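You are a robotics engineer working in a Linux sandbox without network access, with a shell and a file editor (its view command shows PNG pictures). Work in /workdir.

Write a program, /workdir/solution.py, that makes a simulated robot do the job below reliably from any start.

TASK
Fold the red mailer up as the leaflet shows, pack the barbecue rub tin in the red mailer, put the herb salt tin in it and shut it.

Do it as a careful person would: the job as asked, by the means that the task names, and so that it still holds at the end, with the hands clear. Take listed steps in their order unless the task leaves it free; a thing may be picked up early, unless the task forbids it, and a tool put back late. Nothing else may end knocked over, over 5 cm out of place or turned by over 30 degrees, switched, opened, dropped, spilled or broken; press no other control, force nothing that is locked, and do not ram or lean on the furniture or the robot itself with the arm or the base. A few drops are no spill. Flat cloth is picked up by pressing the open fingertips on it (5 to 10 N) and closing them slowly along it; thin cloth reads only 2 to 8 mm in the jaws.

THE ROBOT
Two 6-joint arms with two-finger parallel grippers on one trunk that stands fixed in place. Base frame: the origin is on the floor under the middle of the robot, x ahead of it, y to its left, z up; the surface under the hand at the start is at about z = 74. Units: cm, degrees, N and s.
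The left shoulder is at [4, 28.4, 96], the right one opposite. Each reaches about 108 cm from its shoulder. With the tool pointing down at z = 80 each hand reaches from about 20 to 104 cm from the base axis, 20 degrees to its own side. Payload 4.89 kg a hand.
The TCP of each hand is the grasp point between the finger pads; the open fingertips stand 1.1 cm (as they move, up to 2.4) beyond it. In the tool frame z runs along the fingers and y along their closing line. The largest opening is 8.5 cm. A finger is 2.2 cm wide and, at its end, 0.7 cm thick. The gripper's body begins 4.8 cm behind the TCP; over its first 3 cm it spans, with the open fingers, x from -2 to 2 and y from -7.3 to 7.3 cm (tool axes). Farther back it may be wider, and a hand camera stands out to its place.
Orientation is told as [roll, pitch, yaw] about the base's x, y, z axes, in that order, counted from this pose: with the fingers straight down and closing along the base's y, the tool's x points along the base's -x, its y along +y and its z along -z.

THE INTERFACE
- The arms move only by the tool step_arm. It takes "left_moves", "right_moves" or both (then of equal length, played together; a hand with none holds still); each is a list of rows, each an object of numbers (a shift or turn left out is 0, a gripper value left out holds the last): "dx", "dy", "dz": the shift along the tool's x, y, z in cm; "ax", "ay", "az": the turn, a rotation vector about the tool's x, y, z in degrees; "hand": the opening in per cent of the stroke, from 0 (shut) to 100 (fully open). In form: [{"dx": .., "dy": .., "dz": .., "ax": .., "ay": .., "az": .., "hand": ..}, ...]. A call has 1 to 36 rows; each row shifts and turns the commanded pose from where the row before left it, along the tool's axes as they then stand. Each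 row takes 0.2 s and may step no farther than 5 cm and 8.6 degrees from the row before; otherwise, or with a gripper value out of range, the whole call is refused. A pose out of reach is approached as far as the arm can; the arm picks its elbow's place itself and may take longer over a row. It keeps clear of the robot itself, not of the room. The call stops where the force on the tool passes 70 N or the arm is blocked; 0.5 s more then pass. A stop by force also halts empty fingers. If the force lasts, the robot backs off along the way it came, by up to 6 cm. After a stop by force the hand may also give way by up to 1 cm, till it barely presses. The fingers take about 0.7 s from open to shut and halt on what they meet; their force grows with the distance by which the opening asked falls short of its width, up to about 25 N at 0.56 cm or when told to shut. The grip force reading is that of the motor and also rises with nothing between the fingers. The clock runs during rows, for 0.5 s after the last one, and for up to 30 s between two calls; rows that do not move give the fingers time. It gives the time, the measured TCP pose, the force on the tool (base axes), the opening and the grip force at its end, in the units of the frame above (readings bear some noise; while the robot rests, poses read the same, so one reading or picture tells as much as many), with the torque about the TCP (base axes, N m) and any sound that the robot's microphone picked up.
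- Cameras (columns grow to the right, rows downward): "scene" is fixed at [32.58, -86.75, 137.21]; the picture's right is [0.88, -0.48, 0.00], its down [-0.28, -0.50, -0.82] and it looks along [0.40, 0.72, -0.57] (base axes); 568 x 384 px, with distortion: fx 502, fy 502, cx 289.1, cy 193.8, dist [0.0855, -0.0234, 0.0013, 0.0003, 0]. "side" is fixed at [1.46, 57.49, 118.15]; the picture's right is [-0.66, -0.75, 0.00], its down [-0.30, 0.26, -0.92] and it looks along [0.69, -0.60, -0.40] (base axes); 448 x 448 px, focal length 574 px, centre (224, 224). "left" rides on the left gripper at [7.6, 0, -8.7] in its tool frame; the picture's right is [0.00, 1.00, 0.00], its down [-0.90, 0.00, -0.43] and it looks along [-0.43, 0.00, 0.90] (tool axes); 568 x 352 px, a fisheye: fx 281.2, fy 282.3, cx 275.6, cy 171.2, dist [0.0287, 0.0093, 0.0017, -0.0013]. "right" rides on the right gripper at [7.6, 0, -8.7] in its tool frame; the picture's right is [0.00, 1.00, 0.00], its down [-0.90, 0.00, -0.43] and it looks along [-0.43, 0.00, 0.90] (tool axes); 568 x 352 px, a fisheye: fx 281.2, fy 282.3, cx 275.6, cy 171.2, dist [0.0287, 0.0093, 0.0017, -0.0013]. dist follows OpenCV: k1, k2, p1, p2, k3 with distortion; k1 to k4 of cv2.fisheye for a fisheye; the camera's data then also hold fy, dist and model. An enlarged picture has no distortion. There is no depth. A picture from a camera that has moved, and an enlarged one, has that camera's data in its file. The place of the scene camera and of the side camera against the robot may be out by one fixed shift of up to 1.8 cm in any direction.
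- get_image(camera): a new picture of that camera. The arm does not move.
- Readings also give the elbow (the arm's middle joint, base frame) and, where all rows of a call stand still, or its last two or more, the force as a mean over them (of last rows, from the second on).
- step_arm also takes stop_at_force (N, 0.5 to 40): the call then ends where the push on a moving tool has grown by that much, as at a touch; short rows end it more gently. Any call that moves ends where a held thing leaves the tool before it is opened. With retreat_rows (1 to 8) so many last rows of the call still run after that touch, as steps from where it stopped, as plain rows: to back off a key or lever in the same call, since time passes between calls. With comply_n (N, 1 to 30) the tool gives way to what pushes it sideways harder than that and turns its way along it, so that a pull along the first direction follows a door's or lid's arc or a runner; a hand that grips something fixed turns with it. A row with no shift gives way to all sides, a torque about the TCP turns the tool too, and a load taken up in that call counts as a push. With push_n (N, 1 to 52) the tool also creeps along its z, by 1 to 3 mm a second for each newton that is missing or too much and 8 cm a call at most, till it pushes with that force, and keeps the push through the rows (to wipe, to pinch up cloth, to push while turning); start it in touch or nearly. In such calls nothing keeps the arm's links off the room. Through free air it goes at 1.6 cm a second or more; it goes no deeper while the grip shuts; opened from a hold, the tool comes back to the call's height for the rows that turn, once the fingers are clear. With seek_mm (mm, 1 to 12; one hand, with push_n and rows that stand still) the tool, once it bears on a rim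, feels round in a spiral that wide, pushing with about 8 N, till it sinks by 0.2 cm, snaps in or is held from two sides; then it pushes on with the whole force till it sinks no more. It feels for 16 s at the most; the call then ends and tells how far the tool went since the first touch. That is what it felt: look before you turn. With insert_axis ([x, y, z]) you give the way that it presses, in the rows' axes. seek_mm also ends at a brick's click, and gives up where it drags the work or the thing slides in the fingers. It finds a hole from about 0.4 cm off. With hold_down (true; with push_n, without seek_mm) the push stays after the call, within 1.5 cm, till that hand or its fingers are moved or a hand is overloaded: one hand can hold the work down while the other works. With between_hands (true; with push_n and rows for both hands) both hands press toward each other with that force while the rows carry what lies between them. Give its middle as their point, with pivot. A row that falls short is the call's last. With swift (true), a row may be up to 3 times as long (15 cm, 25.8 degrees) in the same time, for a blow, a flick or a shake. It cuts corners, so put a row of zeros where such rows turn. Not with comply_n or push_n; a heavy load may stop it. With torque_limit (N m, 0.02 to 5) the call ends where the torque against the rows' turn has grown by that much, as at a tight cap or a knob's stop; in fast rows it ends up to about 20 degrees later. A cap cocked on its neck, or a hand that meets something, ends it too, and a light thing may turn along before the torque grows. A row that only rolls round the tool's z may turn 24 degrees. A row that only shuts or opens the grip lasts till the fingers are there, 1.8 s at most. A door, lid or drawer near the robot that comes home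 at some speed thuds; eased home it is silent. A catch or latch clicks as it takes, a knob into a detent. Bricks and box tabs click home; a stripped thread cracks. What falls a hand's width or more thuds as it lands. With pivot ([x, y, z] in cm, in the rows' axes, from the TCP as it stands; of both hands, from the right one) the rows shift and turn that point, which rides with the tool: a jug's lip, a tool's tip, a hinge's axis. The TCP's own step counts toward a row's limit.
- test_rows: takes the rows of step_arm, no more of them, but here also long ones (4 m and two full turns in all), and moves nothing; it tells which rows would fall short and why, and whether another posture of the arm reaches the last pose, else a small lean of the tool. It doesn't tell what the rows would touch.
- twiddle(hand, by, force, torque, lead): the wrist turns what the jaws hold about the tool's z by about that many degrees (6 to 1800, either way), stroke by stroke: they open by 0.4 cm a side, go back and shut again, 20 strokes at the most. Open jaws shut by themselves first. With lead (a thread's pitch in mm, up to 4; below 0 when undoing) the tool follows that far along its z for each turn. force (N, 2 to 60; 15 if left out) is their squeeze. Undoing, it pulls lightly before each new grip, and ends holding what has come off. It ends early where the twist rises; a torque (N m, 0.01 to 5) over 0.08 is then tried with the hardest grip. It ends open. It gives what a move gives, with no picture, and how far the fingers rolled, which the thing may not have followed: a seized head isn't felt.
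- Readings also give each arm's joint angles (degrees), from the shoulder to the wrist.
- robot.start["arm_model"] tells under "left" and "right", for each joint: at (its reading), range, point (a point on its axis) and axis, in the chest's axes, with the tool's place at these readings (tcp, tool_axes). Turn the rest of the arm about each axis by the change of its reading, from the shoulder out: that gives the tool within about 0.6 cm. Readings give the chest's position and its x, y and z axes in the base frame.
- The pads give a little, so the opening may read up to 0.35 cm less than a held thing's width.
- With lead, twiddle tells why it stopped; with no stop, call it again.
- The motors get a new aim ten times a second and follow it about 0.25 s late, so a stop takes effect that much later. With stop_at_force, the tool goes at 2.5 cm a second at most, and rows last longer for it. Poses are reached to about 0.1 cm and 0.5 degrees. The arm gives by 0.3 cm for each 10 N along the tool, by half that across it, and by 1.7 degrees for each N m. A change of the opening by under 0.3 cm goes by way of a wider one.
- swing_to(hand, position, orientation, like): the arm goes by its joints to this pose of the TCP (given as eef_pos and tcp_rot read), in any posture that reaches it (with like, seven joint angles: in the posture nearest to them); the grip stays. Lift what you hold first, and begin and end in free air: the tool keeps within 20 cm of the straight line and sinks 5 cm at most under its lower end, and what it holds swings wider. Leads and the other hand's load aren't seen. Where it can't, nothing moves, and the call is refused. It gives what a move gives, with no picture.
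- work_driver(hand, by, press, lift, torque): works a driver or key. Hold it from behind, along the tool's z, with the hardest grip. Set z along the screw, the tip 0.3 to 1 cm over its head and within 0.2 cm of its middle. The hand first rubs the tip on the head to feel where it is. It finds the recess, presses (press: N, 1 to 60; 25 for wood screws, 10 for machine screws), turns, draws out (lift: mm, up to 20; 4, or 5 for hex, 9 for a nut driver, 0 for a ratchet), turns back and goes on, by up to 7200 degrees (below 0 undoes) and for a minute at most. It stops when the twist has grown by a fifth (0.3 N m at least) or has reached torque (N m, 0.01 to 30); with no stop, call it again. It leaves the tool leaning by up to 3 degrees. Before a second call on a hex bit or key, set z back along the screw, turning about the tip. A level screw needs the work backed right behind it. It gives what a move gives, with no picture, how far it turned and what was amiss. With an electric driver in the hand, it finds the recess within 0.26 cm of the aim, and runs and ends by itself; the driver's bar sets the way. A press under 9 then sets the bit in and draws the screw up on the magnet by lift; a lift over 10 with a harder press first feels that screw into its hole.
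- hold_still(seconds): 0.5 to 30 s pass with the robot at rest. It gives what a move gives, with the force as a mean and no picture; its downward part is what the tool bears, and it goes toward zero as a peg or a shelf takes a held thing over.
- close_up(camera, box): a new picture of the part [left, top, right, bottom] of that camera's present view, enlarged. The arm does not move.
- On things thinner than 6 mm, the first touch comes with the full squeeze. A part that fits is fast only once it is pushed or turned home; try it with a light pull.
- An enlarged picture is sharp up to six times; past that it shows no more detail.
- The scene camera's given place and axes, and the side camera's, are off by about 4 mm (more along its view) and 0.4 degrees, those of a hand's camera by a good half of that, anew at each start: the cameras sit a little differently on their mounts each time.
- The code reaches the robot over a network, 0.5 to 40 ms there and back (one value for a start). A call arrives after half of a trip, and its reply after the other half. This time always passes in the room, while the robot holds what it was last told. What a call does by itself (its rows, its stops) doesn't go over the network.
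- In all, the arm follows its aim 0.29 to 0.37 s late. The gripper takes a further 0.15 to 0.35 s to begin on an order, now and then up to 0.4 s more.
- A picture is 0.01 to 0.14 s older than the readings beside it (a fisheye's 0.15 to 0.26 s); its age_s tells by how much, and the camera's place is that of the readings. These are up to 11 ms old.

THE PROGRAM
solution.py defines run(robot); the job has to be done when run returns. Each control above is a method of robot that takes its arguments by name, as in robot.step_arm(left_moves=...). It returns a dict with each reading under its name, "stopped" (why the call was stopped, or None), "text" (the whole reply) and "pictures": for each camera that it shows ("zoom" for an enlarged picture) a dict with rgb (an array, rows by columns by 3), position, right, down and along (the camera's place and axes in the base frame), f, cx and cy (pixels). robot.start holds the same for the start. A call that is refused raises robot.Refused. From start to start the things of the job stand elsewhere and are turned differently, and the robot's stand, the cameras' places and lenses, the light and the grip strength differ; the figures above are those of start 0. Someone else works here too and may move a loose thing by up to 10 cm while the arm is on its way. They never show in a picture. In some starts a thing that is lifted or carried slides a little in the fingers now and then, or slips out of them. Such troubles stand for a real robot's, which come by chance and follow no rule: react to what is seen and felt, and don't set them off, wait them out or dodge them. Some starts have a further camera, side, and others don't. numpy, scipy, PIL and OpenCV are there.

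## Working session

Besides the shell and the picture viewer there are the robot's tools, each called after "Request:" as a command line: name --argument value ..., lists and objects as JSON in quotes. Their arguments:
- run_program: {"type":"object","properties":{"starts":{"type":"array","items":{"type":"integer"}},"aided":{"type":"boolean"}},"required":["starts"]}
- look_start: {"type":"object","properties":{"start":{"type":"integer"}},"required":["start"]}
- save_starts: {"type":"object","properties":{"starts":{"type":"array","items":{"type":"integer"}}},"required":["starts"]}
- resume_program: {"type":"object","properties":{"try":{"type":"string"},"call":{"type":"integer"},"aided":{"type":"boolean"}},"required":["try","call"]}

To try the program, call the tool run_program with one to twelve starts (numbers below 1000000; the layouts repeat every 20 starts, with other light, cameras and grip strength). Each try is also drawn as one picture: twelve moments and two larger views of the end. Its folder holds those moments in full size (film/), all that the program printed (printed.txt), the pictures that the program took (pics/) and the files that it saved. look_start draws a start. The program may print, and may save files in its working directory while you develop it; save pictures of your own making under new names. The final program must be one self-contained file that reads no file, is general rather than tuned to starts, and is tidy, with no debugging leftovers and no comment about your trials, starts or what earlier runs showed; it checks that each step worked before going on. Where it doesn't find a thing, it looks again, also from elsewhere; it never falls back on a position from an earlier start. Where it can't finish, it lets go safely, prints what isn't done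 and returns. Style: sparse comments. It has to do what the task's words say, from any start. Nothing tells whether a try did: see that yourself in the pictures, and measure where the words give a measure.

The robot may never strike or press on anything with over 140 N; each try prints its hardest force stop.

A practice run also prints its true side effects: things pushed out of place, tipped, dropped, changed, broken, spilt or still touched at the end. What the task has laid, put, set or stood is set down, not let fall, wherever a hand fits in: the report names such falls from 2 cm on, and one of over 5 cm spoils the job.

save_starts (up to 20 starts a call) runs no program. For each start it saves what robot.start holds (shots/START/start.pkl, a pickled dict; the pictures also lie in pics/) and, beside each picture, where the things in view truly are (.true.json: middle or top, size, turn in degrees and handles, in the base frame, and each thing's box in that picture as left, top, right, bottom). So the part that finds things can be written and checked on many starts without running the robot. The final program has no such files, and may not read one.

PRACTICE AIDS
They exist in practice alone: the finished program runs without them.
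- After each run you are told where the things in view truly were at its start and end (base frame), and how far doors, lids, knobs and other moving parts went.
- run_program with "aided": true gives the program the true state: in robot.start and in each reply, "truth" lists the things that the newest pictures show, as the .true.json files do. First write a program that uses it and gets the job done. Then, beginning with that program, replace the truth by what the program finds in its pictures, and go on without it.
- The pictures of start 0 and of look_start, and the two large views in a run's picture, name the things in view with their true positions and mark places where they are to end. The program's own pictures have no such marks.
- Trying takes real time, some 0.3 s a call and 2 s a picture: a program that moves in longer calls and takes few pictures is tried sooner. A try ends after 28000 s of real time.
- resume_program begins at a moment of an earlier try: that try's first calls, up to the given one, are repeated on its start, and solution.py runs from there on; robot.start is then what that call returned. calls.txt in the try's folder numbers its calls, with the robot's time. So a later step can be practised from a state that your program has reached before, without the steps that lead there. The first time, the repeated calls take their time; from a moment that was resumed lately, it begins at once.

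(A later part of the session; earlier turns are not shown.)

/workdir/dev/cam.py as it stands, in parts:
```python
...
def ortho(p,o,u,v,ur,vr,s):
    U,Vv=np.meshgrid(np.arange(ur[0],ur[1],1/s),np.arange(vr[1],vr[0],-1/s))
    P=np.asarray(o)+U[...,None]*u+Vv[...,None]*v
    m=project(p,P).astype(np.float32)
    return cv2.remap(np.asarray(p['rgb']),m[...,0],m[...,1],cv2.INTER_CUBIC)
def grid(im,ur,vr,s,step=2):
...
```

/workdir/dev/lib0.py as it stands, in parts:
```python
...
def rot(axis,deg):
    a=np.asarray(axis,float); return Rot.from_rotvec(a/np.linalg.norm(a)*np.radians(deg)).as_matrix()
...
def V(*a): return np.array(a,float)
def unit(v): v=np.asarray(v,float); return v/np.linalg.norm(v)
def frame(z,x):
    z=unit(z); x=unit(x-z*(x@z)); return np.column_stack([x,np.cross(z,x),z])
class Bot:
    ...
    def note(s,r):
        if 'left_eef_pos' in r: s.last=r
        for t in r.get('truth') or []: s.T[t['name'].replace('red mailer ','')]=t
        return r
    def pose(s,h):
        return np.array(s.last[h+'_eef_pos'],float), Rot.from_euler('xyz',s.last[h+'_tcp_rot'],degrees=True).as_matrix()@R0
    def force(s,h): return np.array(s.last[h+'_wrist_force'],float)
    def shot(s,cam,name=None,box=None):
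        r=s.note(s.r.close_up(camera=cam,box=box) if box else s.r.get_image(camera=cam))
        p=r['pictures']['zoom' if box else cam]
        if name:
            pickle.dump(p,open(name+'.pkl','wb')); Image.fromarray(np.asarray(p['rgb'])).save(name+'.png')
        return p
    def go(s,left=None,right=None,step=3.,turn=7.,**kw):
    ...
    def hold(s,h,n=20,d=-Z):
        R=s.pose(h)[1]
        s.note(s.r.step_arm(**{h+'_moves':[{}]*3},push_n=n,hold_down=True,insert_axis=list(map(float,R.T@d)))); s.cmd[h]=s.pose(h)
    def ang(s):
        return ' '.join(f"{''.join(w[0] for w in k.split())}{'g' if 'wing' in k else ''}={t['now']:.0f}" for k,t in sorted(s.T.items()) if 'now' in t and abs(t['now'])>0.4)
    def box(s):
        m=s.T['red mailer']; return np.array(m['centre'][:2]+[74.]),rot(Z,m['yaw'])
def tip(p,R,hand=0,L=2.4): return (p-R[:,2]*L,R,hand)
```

Request:
resume_program --try "011_start16" --call 41 --aided true

```text
start 16: the program ran to its end; ended at 283 s after 38 calls; force stops 0; side effects: gift is still touched; picture: runs/012_start16/film.png
truly, at the start (base frame, cm): red mailer middle [61.2, -2.6, 74.1], turned -12.0 degrees; barbecue rub tin middle [54.3, 35.2, 74.9], turned -110.0 degrees; red mailer inside top [61.3, -2.2, 74.3], turned -12.0 degrees; herb salt tin middle [48.7, -37.8, 74.9], turned -135.0 degrees; red mailer left lid wing middle [53.7, 17.0, 74.1], turned to 0.0 degrees (shut 90.0, open 0.0); red mailer left back ear middle [50.9, 8.6, 74.1], turned to 0.0 degrees (shut 90.0, open 0.0); red mailer lid middle [65.0, 14.5, 74.1], turned to -0.0 degrees (shut 90.0, open 0.0); red mailer tuck flap middle [66.8, 22.6, 74.1], turned to -0.0 degrees (shut 90.0, open 0.0); red mailer back wall middle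 [63.1, 6.1, 74.1], turned to -0.0 degrees (shut 90.0, open 0.0); red mailer front wall middle [59.3, -11.1, 74.1], turned to 0.0 degrees (shut 90.0, open 0.0); red mailer left outer wall middle [48.0, 0.4, 74.1], turned to -0.0 degrees (shut 90.0, open 0.0); red mailer left wall top middle [44.6, 1.1, 74.1], turned to 0.0 degrees (shut 90.0, open 0.0); red mailer left inner wall middle [41.3, 1.9, 74.1], turned to 0.0 degrees (shut 90.0, open 0.0); red mailer right front ear middle [71.5, -13.7, 74.1], turned to -0.0 degrees (shut 90.0, open 0.0); red mailer left front ear middle [47.1, -8.3, 74.1], turned to -0.0 degrees (shut 90.0, open 0.0); red mailer right lid wing middle [76.2, 12.0, 74.1], turned to 0.0 degrees (shut 90.0, open 0.0)
truly, at the end (base frame, cm): red mailer middle [60.9, -1.6, 74.1], turned -10.0 degrees; barbecue rub tin middle [54.3, 35.2, 74.9], turned -110.0 degrees; red mailer inside top [61.0, -1.2, 74.3], turned -10.0 degrees; herb salt tin middle [48.7, -37.8, 74.9], turned -135.0 degrees; red mailer back wall middle [62.5, 7.1, 74.2], turned to 0.1 degrees (shut 90.0, open 0.0); red mailer right front ear middle [71.3, -10.6, 77.3], turned to -43.6 degrees (shut 90.0, open 0.0); red mailer front wall middle [60.0, -6.8, 77.3], turned to 96.1 degrees (shut 90.0, open 0.0); red mailer left back ear middle [50.1, 9.2, 74.2], turned to 0.1 degrees (shut 90.0, open 0.0); red mailer left outer wall middle [47.6, 0.8, 74.2], turned to 0.1 degrees (shut 90.0, open 0.0); red mailer lid middle [64.0, 15.6, 74.2], turned to -0.1 degrees (shut 90.0, open 0.0); red mailer left wall top middle [44.2, 1.4, 74.2], turned to -0.0 degrees (shut 90.0, open 0.0); red mailer right outer wall middle [74.2, -4.0, 74.2], turned to 0.0 degrees (shut 90.0, open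 0.0); red mailer left front ear middle [48.0, -6.4, 77.3], turned to -43.6 degrees (shut 90.0, open 0.0); red mailer left lid wing middle [52.7, 17.7, 74.2], turned to -0.0 degrees (shut 90.0, open 0.0); red mailer right wall top middle [77.6, -4.6, 74.2], turned to -0.0 degrees (shut 90.0, open 0.0); red mailer left inner wall middle [40.8, 2.0, 74.2], turned to -0.0 degrees (shut 90.0, open 0.0)
truly, parts that move: red mailer left lid wing turns from 90 (shut) to 0 (open) degrees: 0 at the start, 0 to 0 on the way, -0 at the end; red mailer left back ear turns from 90 (shut) to 0 (open) degrees: 0 at the start, 0 to 0.1 on the way, 0.1 at the end; red mailer lid turns from 90 (shut) to 0 (open) degrees: -0 at the start, -0.1 to -0 on the way, -0.1 at the end; red mailer tuck flap turns from 90 (shut) to 0 (open) degrees: -0 at the start, -0 to -0 on the way, -0 at the end; red mailer back wall turns from 90 (shut) to 0 (open) degrees: -0 at the start, -0 to 0.1 on the way, 0.1 at the end; red mailer front wall turns from 90 (shut) to 0 (open) degrees: 0 at the start, 0 to 160.4 on the way, 96.1 at the end; red mailer left outer wall turns from 90 (shut) to 0 (open) degrees: -0 at the start, -0 to 0.2 on the way, 0.1 at the end; red mailer left wall top turns from 90 (shut) to 0 (open) degrees: 0 at the start, 0 to 0 on the way, -0 at the end
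90 0 86.0 [-0.3 -1.7  0.1] -> 55.2 fw=55
90 25 86.0 [ 1.  -2.1 -1.1] -> 55.2 fw=55
112 0 106.7 [ 0.6 -4.  -1.4] -> 56.8 fw=57
112 25 106.1 [ 0.9 -3.4 -0.2] -> 60.1 fw=60
130 0 124.5 [ 1.3 -4.3  1. ] -> 64.8 fw=65
150 0 140.2 [-1.1 -6.7 10.1] -> 71.8 fw=72 lfe=-1 rfe=-1
150 25 140.1 [-1.2 -4.3  7.8] -> 84.5 fw=84 lfe=-1 rfe=-1
165 0 146.4 [ -3.7 -15.3  23.9] -> 85.9 fw=86 lfe=-14 rfe=-14
172 0 152.2 [ -7.  -14.3  26.6] -> 88.5 fw=88 lfe=-34 rfe=-34
172 25 160.3 [-2.5 -5.6 16.1] -> 96.1 fw=96 lfe=-44 rfe=-44
```

```bash
cd /workdir; cat > dev/e4.py <<'E'
def run(robot):
    b=Bot(robot)
    c,M=b.box(); u,v=M[:,0],M[:,1]
    W=lambda *a:c+M@V(*a)
    RL=frame(-Z*np.cos(.6)-v*np.sin(.6),v)
    RR=frame(-Z,-v)
    b.go(left=[tip(W(0,2.5,15),RL),tip(W(0,2.5,1.5),RL)],right=[tip(W(2.5,-13.6,15),RR),tip(W(2.5,-13.6,1),RR)])
    b.go(left=tip(W(0,2.5,.4),RL),step=.3,stop_at_force=5); b.hold('left',30)
    R=RR; k=R@V(-1.1,0,2.4)
    P=lambda y,z:(W(2.5,y,z)-k,R,0)
    q=lambda:M.T@(b.pose('right')[0]+b.pose('right')[1]@V(-1.1,0,2.4)-c)
    for N in (10,12,15):
        b.go(right=P(-12.5,.8)); b.go(right=P(-12.5,.05),step=.3)
        b.go(right=P(-11.2,.05),step=.1,stop_at_force=5)
        b.note(robot.step_arm(right_moves=[{}]*3,push_n=N,insert_axis=list(map(float,R.T@v)))); b.cmd['right']=b.pose('right')
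        print(N,q(),(M.T@b.force('right')).round(0))
        y,z=q()[1:]; r=-y-5.66
        for a0,a1 in((0,20),(20,42)):
            y,z=q()[1:]; t0=np.radians(a0); tm=np.radians(a0+a1)/2
            b.go(right=[P(y+r*(np.cos(t0)-np.cos(t)),z+r*(np.sin(t)-np.sin(t0))) for t in np.radians(np.linspace(a0,a1,9)[1:])],push_n=N,insert_axis=list(map(float,R.T@M@V(0,np.cos(tm),-np.sin(tm)))))
            print('   ',b.ang(),q(),(M.T@b.force('right')).round(0),b.last['stopped'],b.last['t'])
        b.go(right=P(-13,q()[2]+.5)); print('  ->',b.ang(),b.T['red mailer'])
        if b.T['front wall']['now']>5: break
    else: return
    def P(th,r=4.5):
        t=np.radians(th); R=rot(u,np.clip(130-th,-0,40))@frame(-Z,-v)
        d=V(0,-np.cos(t),np.sin(t)); n=V(0,np.sin(t),np.cos(t))
        return (W(*(V(2.5,-5.66,.14)+d*r-n*.14))-R@V(-1.1,0,2.4),R,0)
    R=P(0)[1]
    b.go(right=[(W(2.5,-13,3)-R@V(-1.1,0,2.4),R),(W(2.5,-12.5,1.6)-R@V(-1.1,0,2.4),R),P(20)]); print(b.ang(),b.force('right'))
    cur=20
    for th,wait in ((125,0),(125,0),(125,5),(125,15),(125,30),(125,60),(125,120)):
        b.go(right=[P(a) for a in np.linspace(cur,th,12)])
        a1=b.T['front wall']['now']
        while wait>0:
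            b.note(robot.hold_still(seconds=min(wait,30))); wait-=30
        F=(M.T@b.force('right')).round(1)
        cur=b.T['front wall']['now']*.35
        b.go(right=[P(a) for a in np.linspace(th,cur,8)]); a2=b.T['front wall']['now']
        print(th,b.last['t'],a1,F,'->',a2,b.ang())
E
cat dev/lib0.py dev/e4.py > solution.py
```

```text
(no output)
```

Request:
run_program --starts '[13]' --aided true

```text
start 13: the program ran to its end; ended at 326 s after 48 calls; force stops 0; side effects: gift is still touched; picture: runs/013_start13/film.png
truly, at the start (base frame, cm): red mailer middle [62.6, -5.7, 74.1], turned -28.0 degrees; barbecue rub tin middle [62.9, 39.2, 74.9], turned -59.0 degrees; red mailer inside top [62.8, -5.4, 74.3], turned -28.0 degrees; herb salt tin middle [64.2, -31.6, 74.9], turned 95.0 degrees; red mailer right front ear middle [69.5, -19.3, 74.1], turned to -0.0 degrees (shut 90.0, open 0.0); red mailer front wall middle [58.4, -13.5, 74.1], turned to 0.0 degrees (shut 90.0, open 0.0); red mailer left lid wing middle [60.7, 15.1, 74.1], turned to 0.0 degrees (shut 90.0, open 0.0); red mailer left back ear middle [55.7, 7.8, 74.1], turned to 0.0 degrees (shut 90.0, open 0.0); red mailer right outer wall middle [74.5, -12.1, 74.1], turned to -0.0 degrees (shut 90.0, open 0.0); red mailer right wall top middle [77.5, -13.8, 74.1], turned to 0.0 degrees (shut 90.0, open 0.0); red mailer lid middle [70.8, 9.6, 74.1], turned to -0.0 degrees (shut 90.0, open 0.0); red mailer tuck flap middle [74.8, 16.9, 74.1], turned to -0.0 degrees (shut 90.0, open 0.0); red mailer right inner wall middle [80.6, -15.4, 74.1], turned to 0.0 degrees (shut 90.0, open 0.0); red mailer left wall top middle [47.6, 2.3, 74.1], turned to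 -0.0 degrees (shut 90.0, open 0.0); red mailer left front ear middle [47.5, -7.4, 74.1], turned to -0.0 degrees (shut 90.0, open 0.0); red mailer left inner wall middle [44.6, 3.9, 74.1], turned to 0.0 degrees (shut 90.0, open 0.0)
truly, at the end (base frame, cm): red mailer middle [63.0, -5.6, 74.1], turned -28.0 degrees; barbecue rub tin middle [62.9, 39.2, 74.9], turned -59.0 degrees; red mailer inside top [63.2, -5.3, 74.3], turned -28.0 degrees; herb salt tin middle [64.2, -31.6, 74.9], turned 95.0 degrees; red mailer front wall middle [59.9, -11.5, 77.1], turned to 71.7 degrees (shut 90.0, open 0.0); red mailer back wall middle [67.1, 2.2, 74.2], turned to 0.0 degrees (shut 90.0, open 0.0); red mailer right front ear middle [71.0, -17.3, 77.0], turned to 0.0 degrees (shut 90.0, open 0.0); red mailer left back ear middle [55.9, 7.8, 74.2], turned to 0.1 degrees (shut 90.0, open 0.0); red mailer right back ear middle [78.1, -3.7, 74.2], turned to 0.0 degrees (shut 90.0, open 0.0); red mailer lid middle [71.1, 9.8, 74.2], turned to -0.0 degrees (shut 90.0, open 0.0); red mailer left outer wall middle [51.0, 0.6, 74.2], turned to 0.1 degrees (shut 90.0, open 0.0); red mailer right outer wall middle [75.0, -11.9, 74.2], turned to 0.0 degrees (shut 90.0, open 0.0); red mailer left front ear middle [48.9, -5.7, 77.0], turned to 0.0 degrees (shut 90.0, open 0.0); red mailer left wall top middle [47.9, 2.2, 74.2], turned to -0.0 degrees (shut 90.0, open 0.0); red mailer right wall top middle [78.1, -13.5, 74.2], turned to -0.0 degrees (shut 90.0, open 0.0); red mailer left lid wing middle [60.9, 15.2, 74.2], turned to -0.0 degrees (shut 90.0, open 0.0)
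truly, parts that move: red mailer right front ear turns from 90 (shut) to 0 (open) degrees: -0 at the start, -0 to -0 on the way, 0 at the end; red mailer front wall turns from 90 (shut) to 0 (open) degrees: 0 at the start, 0 to 121.4 on the way, 71.7 at the end; red mailer left lid wing turns from 90 (shut) to 0 (open) degrees: 0 at the start, 0 to 0 on the way, -0 at the end; red mailer left back ear turns from 90 (shut) to 0 (open) degrees: 0 at the start, 0 to 0.1 on the way, 0.1 at the end; red mailer right outer wall turns from 90 (shut) to 0 (open) degrees: -0 at the start, -0 to -0 on the way, 0 at the end; red mailer right wall top turns from 90 (shut) to 0 (open) degrees: 0 at the start, 0 to 0 on the way, -0 at the end; red mailer lid turns from 90 (shut) to 0 (open) degrees: -0 at the start, -0.1 to -0 on the way, -0 at the end; red mailer tuck flap turns from 90 (shut) to 0 (open) degrees: -0 at the start, -0 to -0 on the way, -0 at the end
10 [  2.47 -11.95   0.09] [-1. -9.  2.]
     [  2.54 -11.12   2.23] [ 0. -0. -1.] None 15.9
     [ 2.45 -8.36  3.34] [-0. -1.  1.] None 18.2
  ->  {'name': 'red mailer', 'centre': [62.8, -5.7, 74.1], 'size': [20.6, 11.3, 0.3], 'yaw': -28.0, 'tilt': 0, 'foot_top_z': [74.0, 74.3]}
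12 [  2.53 -11.83  -0.01] [ -1. -11.   1.]
    fw=17 [  2.56 -11.44   2.01] [  2. -11.  -1.] None 28.2
    fw=2 [ 2.44 -8.7   3.31] [-0.  0. -0.] None 30.4
  -> fw=2 {'name': 'red mailer', 'centre': [62.8, -5.6, 74.1], 'size': [20.6, 11.3, 0.3], 'yaw': -28.0, 'tilt': 0, 'foot_top_z': [74.0, 74.3]}
15 [  2.57 -11.68  -0.01] [  2. -12.   1.]
    fw=20 [  2.59 -11.32   1.95] [  3. -15.   0.] None 39.8
    fw=42 [  2.55 -10.11   4.04] [  2. -12.   6.] None 42.0
  -> fw=16 {'name': 'red mailer', 'centre': [62.9, -5.6, 74.1], 'size': [20.6, 11.3, 0.3], 'yaw': -28.0, 'tilt': 0, 'foot_top_z': [74.0, 74.3]}
fw=29 [-1.4 -3.7 -0.3]
125 51.8 119.1 [ 0.3 -4.6  0.5] -> 60.2 fw=60
125 58.4 119.2 [ 0.8 -4.2  0.4] -> 63.8 fw=64
125 70.5 120.4 [ 0.5 -4.   0. ] -> 70.2 fw=70
125 92.7 120.9 [ 0.9 -4.   0.8] -> 71.3 fw=71
125 129.9 121.2 [ 0.5 -2.1  1.8] -> 71.6 fw=72
125 197.5 120.7 [-0.  -2.7  1.1] -> 71.6 fw=72
125 326.2 121.4 [ 0.6 -1.7  1. ] -> 71.7 fw=72
```

```bash
cd /workdir; cat > dev/e5.py <<'E'
def run(robot):
    b=Bot(robot)
    c,M=b.box(); u,v=M[:,0],M[:,1]
    W=lambda *a:c+M@V(*a)
    RL=frame(-Z*np.cos(.5)-v*np.sin(.5),v)
    RR=frame(-Z,-v)
    b.go(left=[tip(W(3,1.5,15),RL),tip(W(3,1.5,1.5),RL)],right=[tip(W(3,-13.6,15),RR),tip(W(3,-13.6,1),RR)])
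    b.go(left=tip(W(3,1.5,.4),RL),step=.3,stop_at_force=5); b.hold('left',30)
    for N,rows,mode,side in [(10,2,0,0),(10,6,0,0),(10,6,1,0),(7,2,0,0),(7,2,0,0),(10,2,0,0),(14,2,0,0),(10,6,0,0),(10,2,0,1),(10,6,0,1),(7,2,0,1),(10,2,0,1)]:
        R=RR if side==0 else rot(Z,90)@RR
        kk=V(-1.1,0,2.4) if side==0 else V(0,.7*np.sign(R[:,1]@v),2.4)
        k=R@kk
        P=lambda y,z:(W(3,y,z)-k,R,0)
        q=lambda:M.T@(b.pose('right')[0]+b.pose('right')[1]@kk-c)
        b.go(right=P(-12.3,.5)); b.go(right=P(-12.3,.02),step=.3)
        ax=list(map(float,R.T@v))
        b.note(robot.step_arm(right_moves=[{}]*4,push_n=N,insert_axis=ax)); b.cmd['right']=b.pose('right')
        q0=q(); F0=(M.T@b.force('right')).round(0); t0=b.last['t']
        y,z=q0[1:]; r=6.3
        b.go(right=[P(y+r*(1-np.cos(t)),z+r*np.sin(t)) for t in np.radians(np.linspace(0,15,rows+1)[1:])],**(dict(push_n=N,insert_axis=ax) if mode else {}))
        a=b.T['front wall']['now']
        print(N,rows,mode,side,q0[1:],F0,'fw',a,q()[1:],'slip %.2f'%(q()[2]-6.3*np.sin(np.radians(a))),(M.T@b.force('right')).round(0),t0,b.T['red mailer']['centre'][:2])
        b.go(right=P(-12.5,1.5))
E
cat dev/lib0.py dev/e5.py > solution.py
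```

```text
(no output)
```

Request:
run_program --starts '[13]' --aided true

```text
start 13: the program ran to its end; ended at 76 s after 63 calls; force stops 0; side effects: gift is still touched; picture: runs/014_start13/film.png
truly, at the start (base frame, cm): red mailer middle [62.6, -5.7, 74.1], turned -28.0 degrees; barbecue rub tin middle [62.9, 39.2, 74.9], turned -59.0 degrees; red mailer inside top [62.8, -5.4, 74.3], turned -28.0 degrees; herb salt tin middle [64.2, -31.6, 74.9], turned 95.0 degrees; red mailer right front ear middle [69.5, -19.3, 74.1], turned to -0.0 degrees (shut 90.0, open 0.0); red mailer front wall middle [58.4, -13.5, 74.1], turned to 0.0 degrees (shut 90.0, open 0.0); red mailer left lid wing middle [60.7, 15.1, 74.1], turned to 0.0 degrees (shut 90.0, open 0.0); red mailer left back ear middle [55.7, 7.8, 74.1], turned to 0.0 degrees (shut 90.0, open 0.0); red mailer right outer wall middle [74.5, -12.1, 74.1], turned to -0.0 degrees (shut 90.0, open 0.0); red mailer right wall top middle [77.5, -13.8, 74.1], turned to 0.0 degrees (shut 90.0, open 0.0); red mailer lid middle [70.8, 9.6, 74.1], turned to -0.0 degrees (shut 90.0, open 0.0); red mailer tuck flap middle [74.8, 16.9, 74.1], turned to -0.0 degrees (shut 90.0, open 0.0); red mailer right inner wall middle [80.6, -15.4, 74.1], turned to 0.0 degrees (shut 90.0, open 0.0); red mailer left wall top middle [47.6, 2.3, 74.1], turned to -0.0 degrees (shut 90.0, open 0.0); red mailer left front ear middle [47.5, -7.4, 74.1], turned to -0.0 degrees (shut 90.0, open 0.0); red mailer left inner wall middle [44.6, 3.9, 74.1], turned to 0.0 degrees (shut 90.0, open 0.0)
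truly, at the end (base frame, cm): red mailer middle [62.8, -5.7, 74.1], turned -29.0 degrees; barbecue rub tin middle [62.9, 39.2, 74.9], turned -59.0 degrees; red mailer inside top [63.0, -5.3, 74.3], turned -29.0 degrees; herb salt tin middle [64.2, -31.6, 74.9], turned 95.0 degrees; red mailer front wall middle [58.6, -13.4, 74.2], turned to 0.1 degrees (shut 90.0, open 0.0); red mailer back wall middle [67.0, 2.1, 74.1], turned to 0.0 degrees (shut 90.0, open 0.0); red mailer right front ear middle [69.7, -19.2, 74.2], turned to 0.0 degrees (shut 90.0, open 0.0); red mailer right outer wall middle [74.7, -12.1, 74.2], turned to 0.1 degrees (shut 90.0, open 0.0); red mailer right back ear middle [77.9, -4.0, 74.2], turned to 0.0 degrees (shut 90.0, open 0.0); red mailer right wall top middle [77.8, -13.8, 74.2], turned to -0.0 degrees (shut 90.0, open 0.0); red mailer lid middle [71.2, 9.7, 74.2], turned to -0.0 degrees (shut 90.0, open 0.0); red mailer left front ear middle [47.7, -7.3, 74.2], turned to 0.0 degrees (shut 90.0, open 0.0); red mailer left back ear middle [56.0, 7.9, 74.2], turned to 0.0 degrees (shut 90.0, open 0.0); red mailer left outer wall middle [51.0, 0.8, 74.2], turned to 0.0 degrees (shut 90.0, open 0.0); red mailer right lid wing middle [81.3, 4.2, 74.2], turned to 0.0 degrees (shut 90.0, open 0.0); red mailer right inner wall middle [80.8, -15.4, 74.2], turned to -0.0 degrees (shut 90.0, open 0.0)
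truly, parts that move: red mailer right front ear turns from 90 (shut) to 0 (open) degrees: -0 at the start, -0 to -0 on the way, 0 at the end; red mailer front wall turns from 90 (shut) to 0 (open) degrees: 0 at the start, 0 to 13.7 on the way, 0.1 at the end; red mailer left lid wing turns from 90 (shut) to 0 (open) degrees: 0 at the start, 0 to 0 on the way, 0 at the end; red mailer left back ear turns from 90 (shut) to 0 (open) degrees: 0 at the start, 0 to 0 on the way, 0 at the end; red mailer right outer wall turns from 90 (shut) to 0 (open) degrees: -0 at the start, -0 to 0.1 on the way, 0.1 at the end; red mailer right wall top turns from 90 (shut) to 0 (open) degrees: 0 at the start, 0 to 0 on the way, -0 at the end; red mailer lid turns from 90 (shut) to 0 (open) degrees: -0 at the start, -0 to -0 on the way, -0 at the end; red mailer tuck flap turns from 90 (shut) to 0 (open) degrees: -0 at the start, -0 to -0 on the way, -0 at the end
10 2 0 0 [-11.92   0.01] [  2. -10.   0.] fw 13.6 [-11.67   1.57] slip 0.09 [  2. -10.  -2.] 12.2 [62.7, -5.7]
10 6 0 0 [-11.9    0.04] [ -2. -12.   4.] fw 12.7 [-11.7   1.5] slip 0.11 [  0. -11.  -1.] 17.2 [62.7, -5.7]
10 6 1 0 [-11.88   0.07] [  1. -11.   3.] fw 11.9 [-11.7    1.47] slip 0.17 [ 1. -8. -1.] 23.1 [62.7, -5.7]
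7 2 0 0 [-11.86   0.09] [  1. -10.   0.] fw 0.0 [-11.46   1.66] slip 1.66 [-1.  1.  0.] 29.0 [62.7, -5.7]
7 2 0 0 [-11.86   0.04] [  2. -10.   0.] fw -0.0 [-11.44   1.64] slip 1.64 [ 0. -0.  1.] 34.1 [62.7, -5.7]
10 2 0 0 [-11.87   0.01] [  1. -11.   0.] fw 13.3 [-11.66   1.56] slip 0.11 [  2. -11.  -1.] 39.1 [62.8, -5.7]
14 2 0 0 [-11.82   0.01] [  2. -13.   1.] fw 13.6 [-11.61   1.52] slip 0.04 [  2. -12.  -1.] 44.2 [62.8, -5.6]
10 6 0 0 [-11.82   0.02] [  2. -11.   1.] fw 13.0 [-11.62   1.55] slip 0.13 [  2. -10.  -2.] 49.4 [62.8, -5.6]
10 2 0 1 [-11.24   0.26] [ 0. -3.  7.] fw -0.0 [-10.95   1.71] slip 1.71 [ 1. -1. -0.] 57.7 [62.8, -5.6]
10 6 0 1 [-11.63  -0.03] [ 0. -8.  3.] fw 12.7 [-11.47   1.36] slip -0.03 [-1. -9. -2.] 62.9 [62.8, -5.7]
7 2 0 1 [-11.51   0.23] [ 1. -4.  4.] fw 0.0 [-11.24   1.65] slip 1.65 [-1. -1.  1.] 68.8 [62.8, -5.7]
10 2 0 1 [-11.62   0.01] [-0. -9.  3.] fw 13.7 [-11.42   1.56] slip 0.07 [ 2. -7. -2.] 74.1 [62.8, -5.7]
```

```bash
cd /workdir; python3 - <<'E'
import sys; sys.path.insert(0,'dev')
from cam import *
from PIL import Image
ims=[]
for s in range(20):
    d=pickle.load(open(f'shots/{s}/start.pkl','rb'))
    p=d['pictures']['scene']
    im=ortho(p,[0,0,74],np.array([0,-1.,0]),np.array([1.,0,0]),(-70,70),(25,125),2.8)
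    im=(255*(im/255.)**.7).astype(np.uint8)
    im=grid(im,(-70,70),(25,125),2.8,10); cv2.putText(im,str(s),(360,270),0,.7,(255,255,0),2)
    ims.append(im)
Image.fromarray(np.vstack([np.hstack(ims[i*4:i*4+4]) for i in range(5)])).save('pics/tab.png')
E
```

```text
(no output)
```

View /workdir/pics/tab.png

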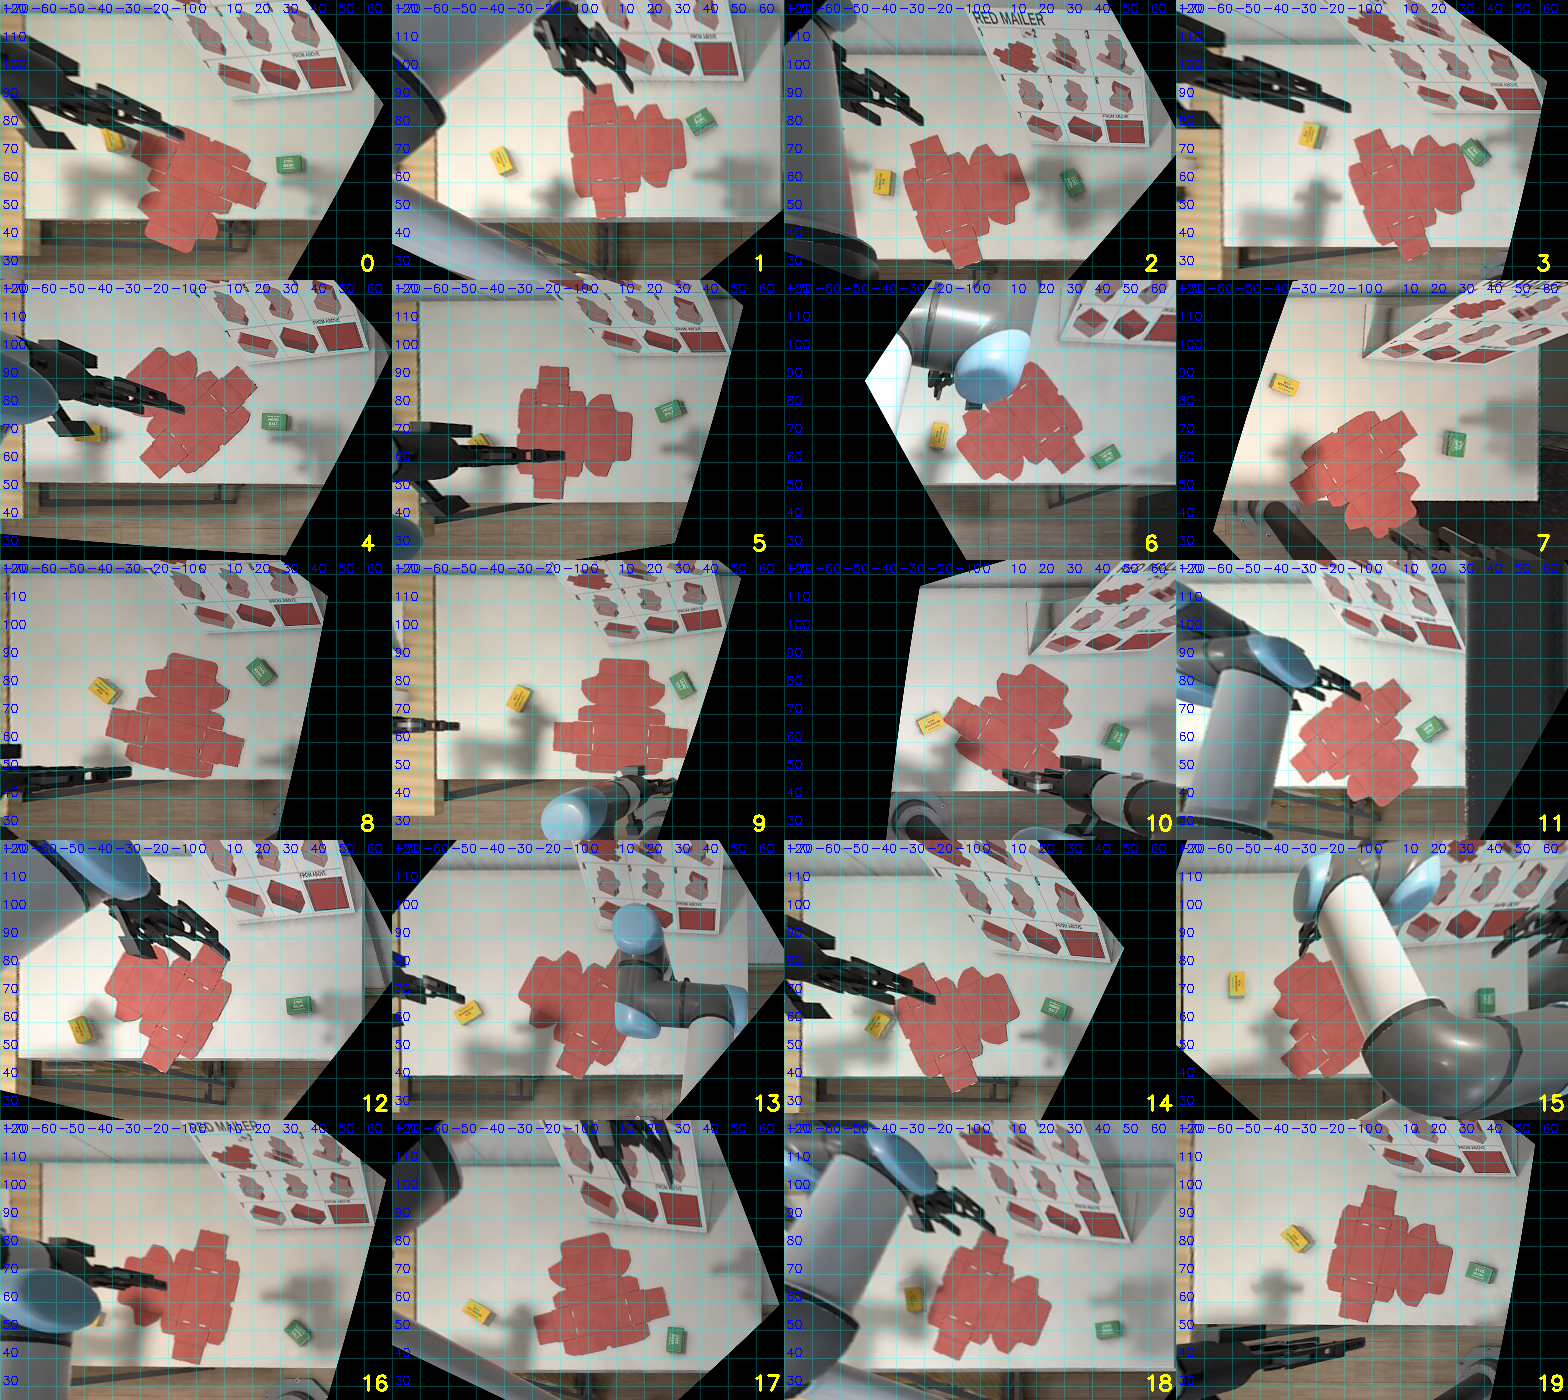

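```bash
cd /workdir
cat > dev/kin.py <<'E'
import numpy as np, pickle
from scipy.spatial.transform import Rotation as Rot
AM=pickle.load(open('/workdir/shots/0/start.pkl','rb'))['arm_model']
J=[0,1,3,4,5,6]
def fk(h,q):
    m=AM[h]; R=np.eye(3); t=np.array([0,0,96.]); pts=[];ax=[]
    for j,a in zip(J,q):
        p=np.array(m['point'][j]); w=np.array(m['axis'][j]); w=w/np.linalg.norm(w)
        pts.append(R@p+t); ax.append(R@w)
        Q=Rot.from_rotvec(w*np.radians(a-m['at'][j])).as_matrix()
        t=t+R@(p-Q@p); R=R@Q
    return R@np.array(m['tcp'])+t,R@np.array(m['tool_axes']).T,np.array(pts),np.array(ax)
def q0(h): return np.array([AM[h]['at'][j] for j in J])
def ik(h,p,R,q):
    q=q.copy()
    for i in range(40):
        P,Q,pts,ax=fk(h,q); e=np.r_[p-P,20*Rot.from_matrix(R@Q.T).as_rotvec()]
        if np.linalg.norm(e)<.02: break
        Jm=np.vstack([np.cross(ax,P-pts).T,20*ax.T]); d=np.linalg.solve(Jm.T@Jm+.5*np.eye(6),Jm.T@e)
        q+=np.degrees(d*min(1,.2/np.abs(d).max()))
    lim=np.array([AM[h]['range'][j] for j in J])
    return q,np.linalg.norm(e),min((q-lim[:,0]).min(),(lim[:,1]-q).min())
def track(h,p,R,q=None):
    q=q0(h) if q is None else q
    P,Q,_,_=fk(h,q); rv=Rot.from_matrix(R@Q.T).as_rotvec(); n=int(max(1,np.linalg.norm(p-P)/8,np.linalg.norm(rv)/.3))
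    for k in range(1,n+1): q,e,m=ik(h,P+(p-P)*k/n,Rot.from_rotvec(rv*k/n).as_matrix()@Q,q)
    return q,e,m
E
python3 - <<'E'
import sys; sys.path.insert(0,'dev')
from kin import *
exec(open('dev/lib0.py').read())
def lean(out,deg,cam):
    t=np.radians(deg); out=unit(out); return frame(-Z*np.cos(t)-out*np.sin(t),cam)
for x in (45,66):
  for nm,h,tp,R in [('front vert','right',V(x,-13,74),lean(-Y,0,-Y)),('front40','right',V(x,-13,75),lean(-Y,40,-Y)),('front40 over','right',V(x,2,78),lean(-Y,0,-Y)),
    ('hold35','left',V(x,2,74),lean(Y,35,Y)),('hold35up','left',V(x,2,74),lean(Y,35,-Y)),('hold35 y','left',V(x,2,74),lean(Y,35,-X)),('wedge camup','left',V(x,29,75),lean(Y,58,Z)),('wedge camup in','left',V(x,8,78),lean(Y,58,Z)),('wedge camdown','left',V(x,29,75),lean(Y,40,Y)),
    ('roll','left',V(x,16,82),lean(Y,50,-X)),('tuck','left',V(x,0,90),lean(-X,80,Z)),('tuck2','left',V(x,0,90),lean(-X,80,Y)),('far','left',V(x+20,8,85),lean(Y,30,Y))]:
    p=tp-R[:,2]*2.4
    q,e,m=track(h,p,R); pts=fk(h,q)[2]
    print(x,nm,q.round(0),round(e,2),round(m),'w1',pts[3].round(0),'w2',pts[4].round(0))
E
```

```text
45 front vert [ 21.  24. 126. 151.  90. -69.] 0.02 38 w1 [ 40. -28. 101.] w2 [ 36. -17. 101.]
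45 front40 [ -2.  27. 139. 165.  50. -93.] 0.0 25 w1 [ 35. -42.  96.] w2 [ 35. -30.  96.]
45 front40 over [ 35.  29. 108. 137.  90. -55.] 0.0 56 w1 [ 44. -14. 105.] w2 [ 37.  -4. 105.]
45 hold35 [ 16.  33. 130. 174.  56. -71.] 0.0 34 w1 [39. 32. 94.] w2 [36. 20. 94.]
45 hold35up [ 16.  33. 130. 174.  56. 109.] 0.0 34 w1 [39. 32. 94.] w2 [36. 20. 94.]
45 hold35 y [ 16.  33. 130. 174.  56.  19.] 0.0 34 w1 [39. 32. 94.] w2 [36. 20. 94.]
45 wedge camup [-33.  28. 137. 123.  45.  39.] 0.02 27 w1 [32. 58. 96.] w2 [39. 47. 96.]
45 wedge camup in [ -3.  33. 139. 167.  32.  85.] 0.0 25 w1 [34. 43. 93.] w2 [35. 30. 93.]
45 wedge camdown [ -26.   20.  141.  141.   55. -122.] 0.0 23 w1 [31. 53. 99.] w2 [37. 42. 99.]
45 roll [-12.  15. 140. 142.  41. -18.] 0.0 24 w1 [ 33.  47. 101.] w2 [ 35.  34. 101.]
45 tuck [ 55.  49. 121. 243. 144. 194.] 0.01 -19 w1 [28. 10. 85.] w2 [17.  2. 85.]
45 tuck2 [ 55.  49. 121. 243. 144. -76.] 0.0 26 w1 [28. 10. 85.] w2 [17.  2. 85.]
45 far [  7.  30. 100. 134.  60. -82.] 0.0 64 w1 [ 57.  35. 107.] w2 [ 55.  23. 107.]
66 front vert [ 14.  40.  95. 135.  90. -76.] 0.0 69 w1 [ 59. -28. 101.] w2 [ 56. -15. 101.]
66 front40 [ -1.  41. 105. 145.  50. -92.] 0.0 59 w1 [ 56. -43.  96.] w2 [ 56. -30.  96.]
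66 front40 over [ 26.  45.  77. 123.  90. -64.] 0.0 67 w1 [ 63. -14. 105.] w2 [ 57.  -2. 105.]
66 hold35 [ 10.  45.  98. 151.  56. -77.] 0.0 66 w1 [59. 32. 95.] w2 [56. 19. 95.]
66 hold35up [ 10.  45.  98. 151.  56. 103.] 0.0 66 w1 [59. 32. 95.] w2 [56. 19. 95.]
66 hold35 y [ 10.  45.  98. 151.  56.  13.] 0.0 66 w1 [59. 32. 95.] w2 [56. 19. 95.]
66 wedge camup [-22.  43. 103. 116.  38.  53.] 0.0 61 w1 [53. 60. 94.] w2 [58. 48. 94.]
66 wedge camup in [ -2.  44. 105. 146.  32.  86.] 0.0 59 w1 [56. 43. 93.] w2 [56. 30. 93.]
66 wedge camdown [ -17.   38.  107.  131.   52. -111.] 0.0 57 w1 [53. 55. 98.] w2 [57. 43. 98.]
66 roll [ -8.  35. 106. 132.  41. -12.] 0.0 58 w1 [ 55.  48. 101.] w2 [ 56.  35. 101.]
66 tuck [ 37.  54. 102. 234. 126. 187.] 0.0 -12 w1 [46. 11. 85.] w2 [38.  1. 85.]
66 tuck2 [ 37.  54. 102. 234. 126. -83.] 0.01 39 w1 [46. 11. 85.] w2 [38.  1. 85.]
66 far [  5.  55.  55. 113.  60. -84.] 0.0 53 w1 [ 77.  35. 108.] w2 [ 76.  22. 108.]
```

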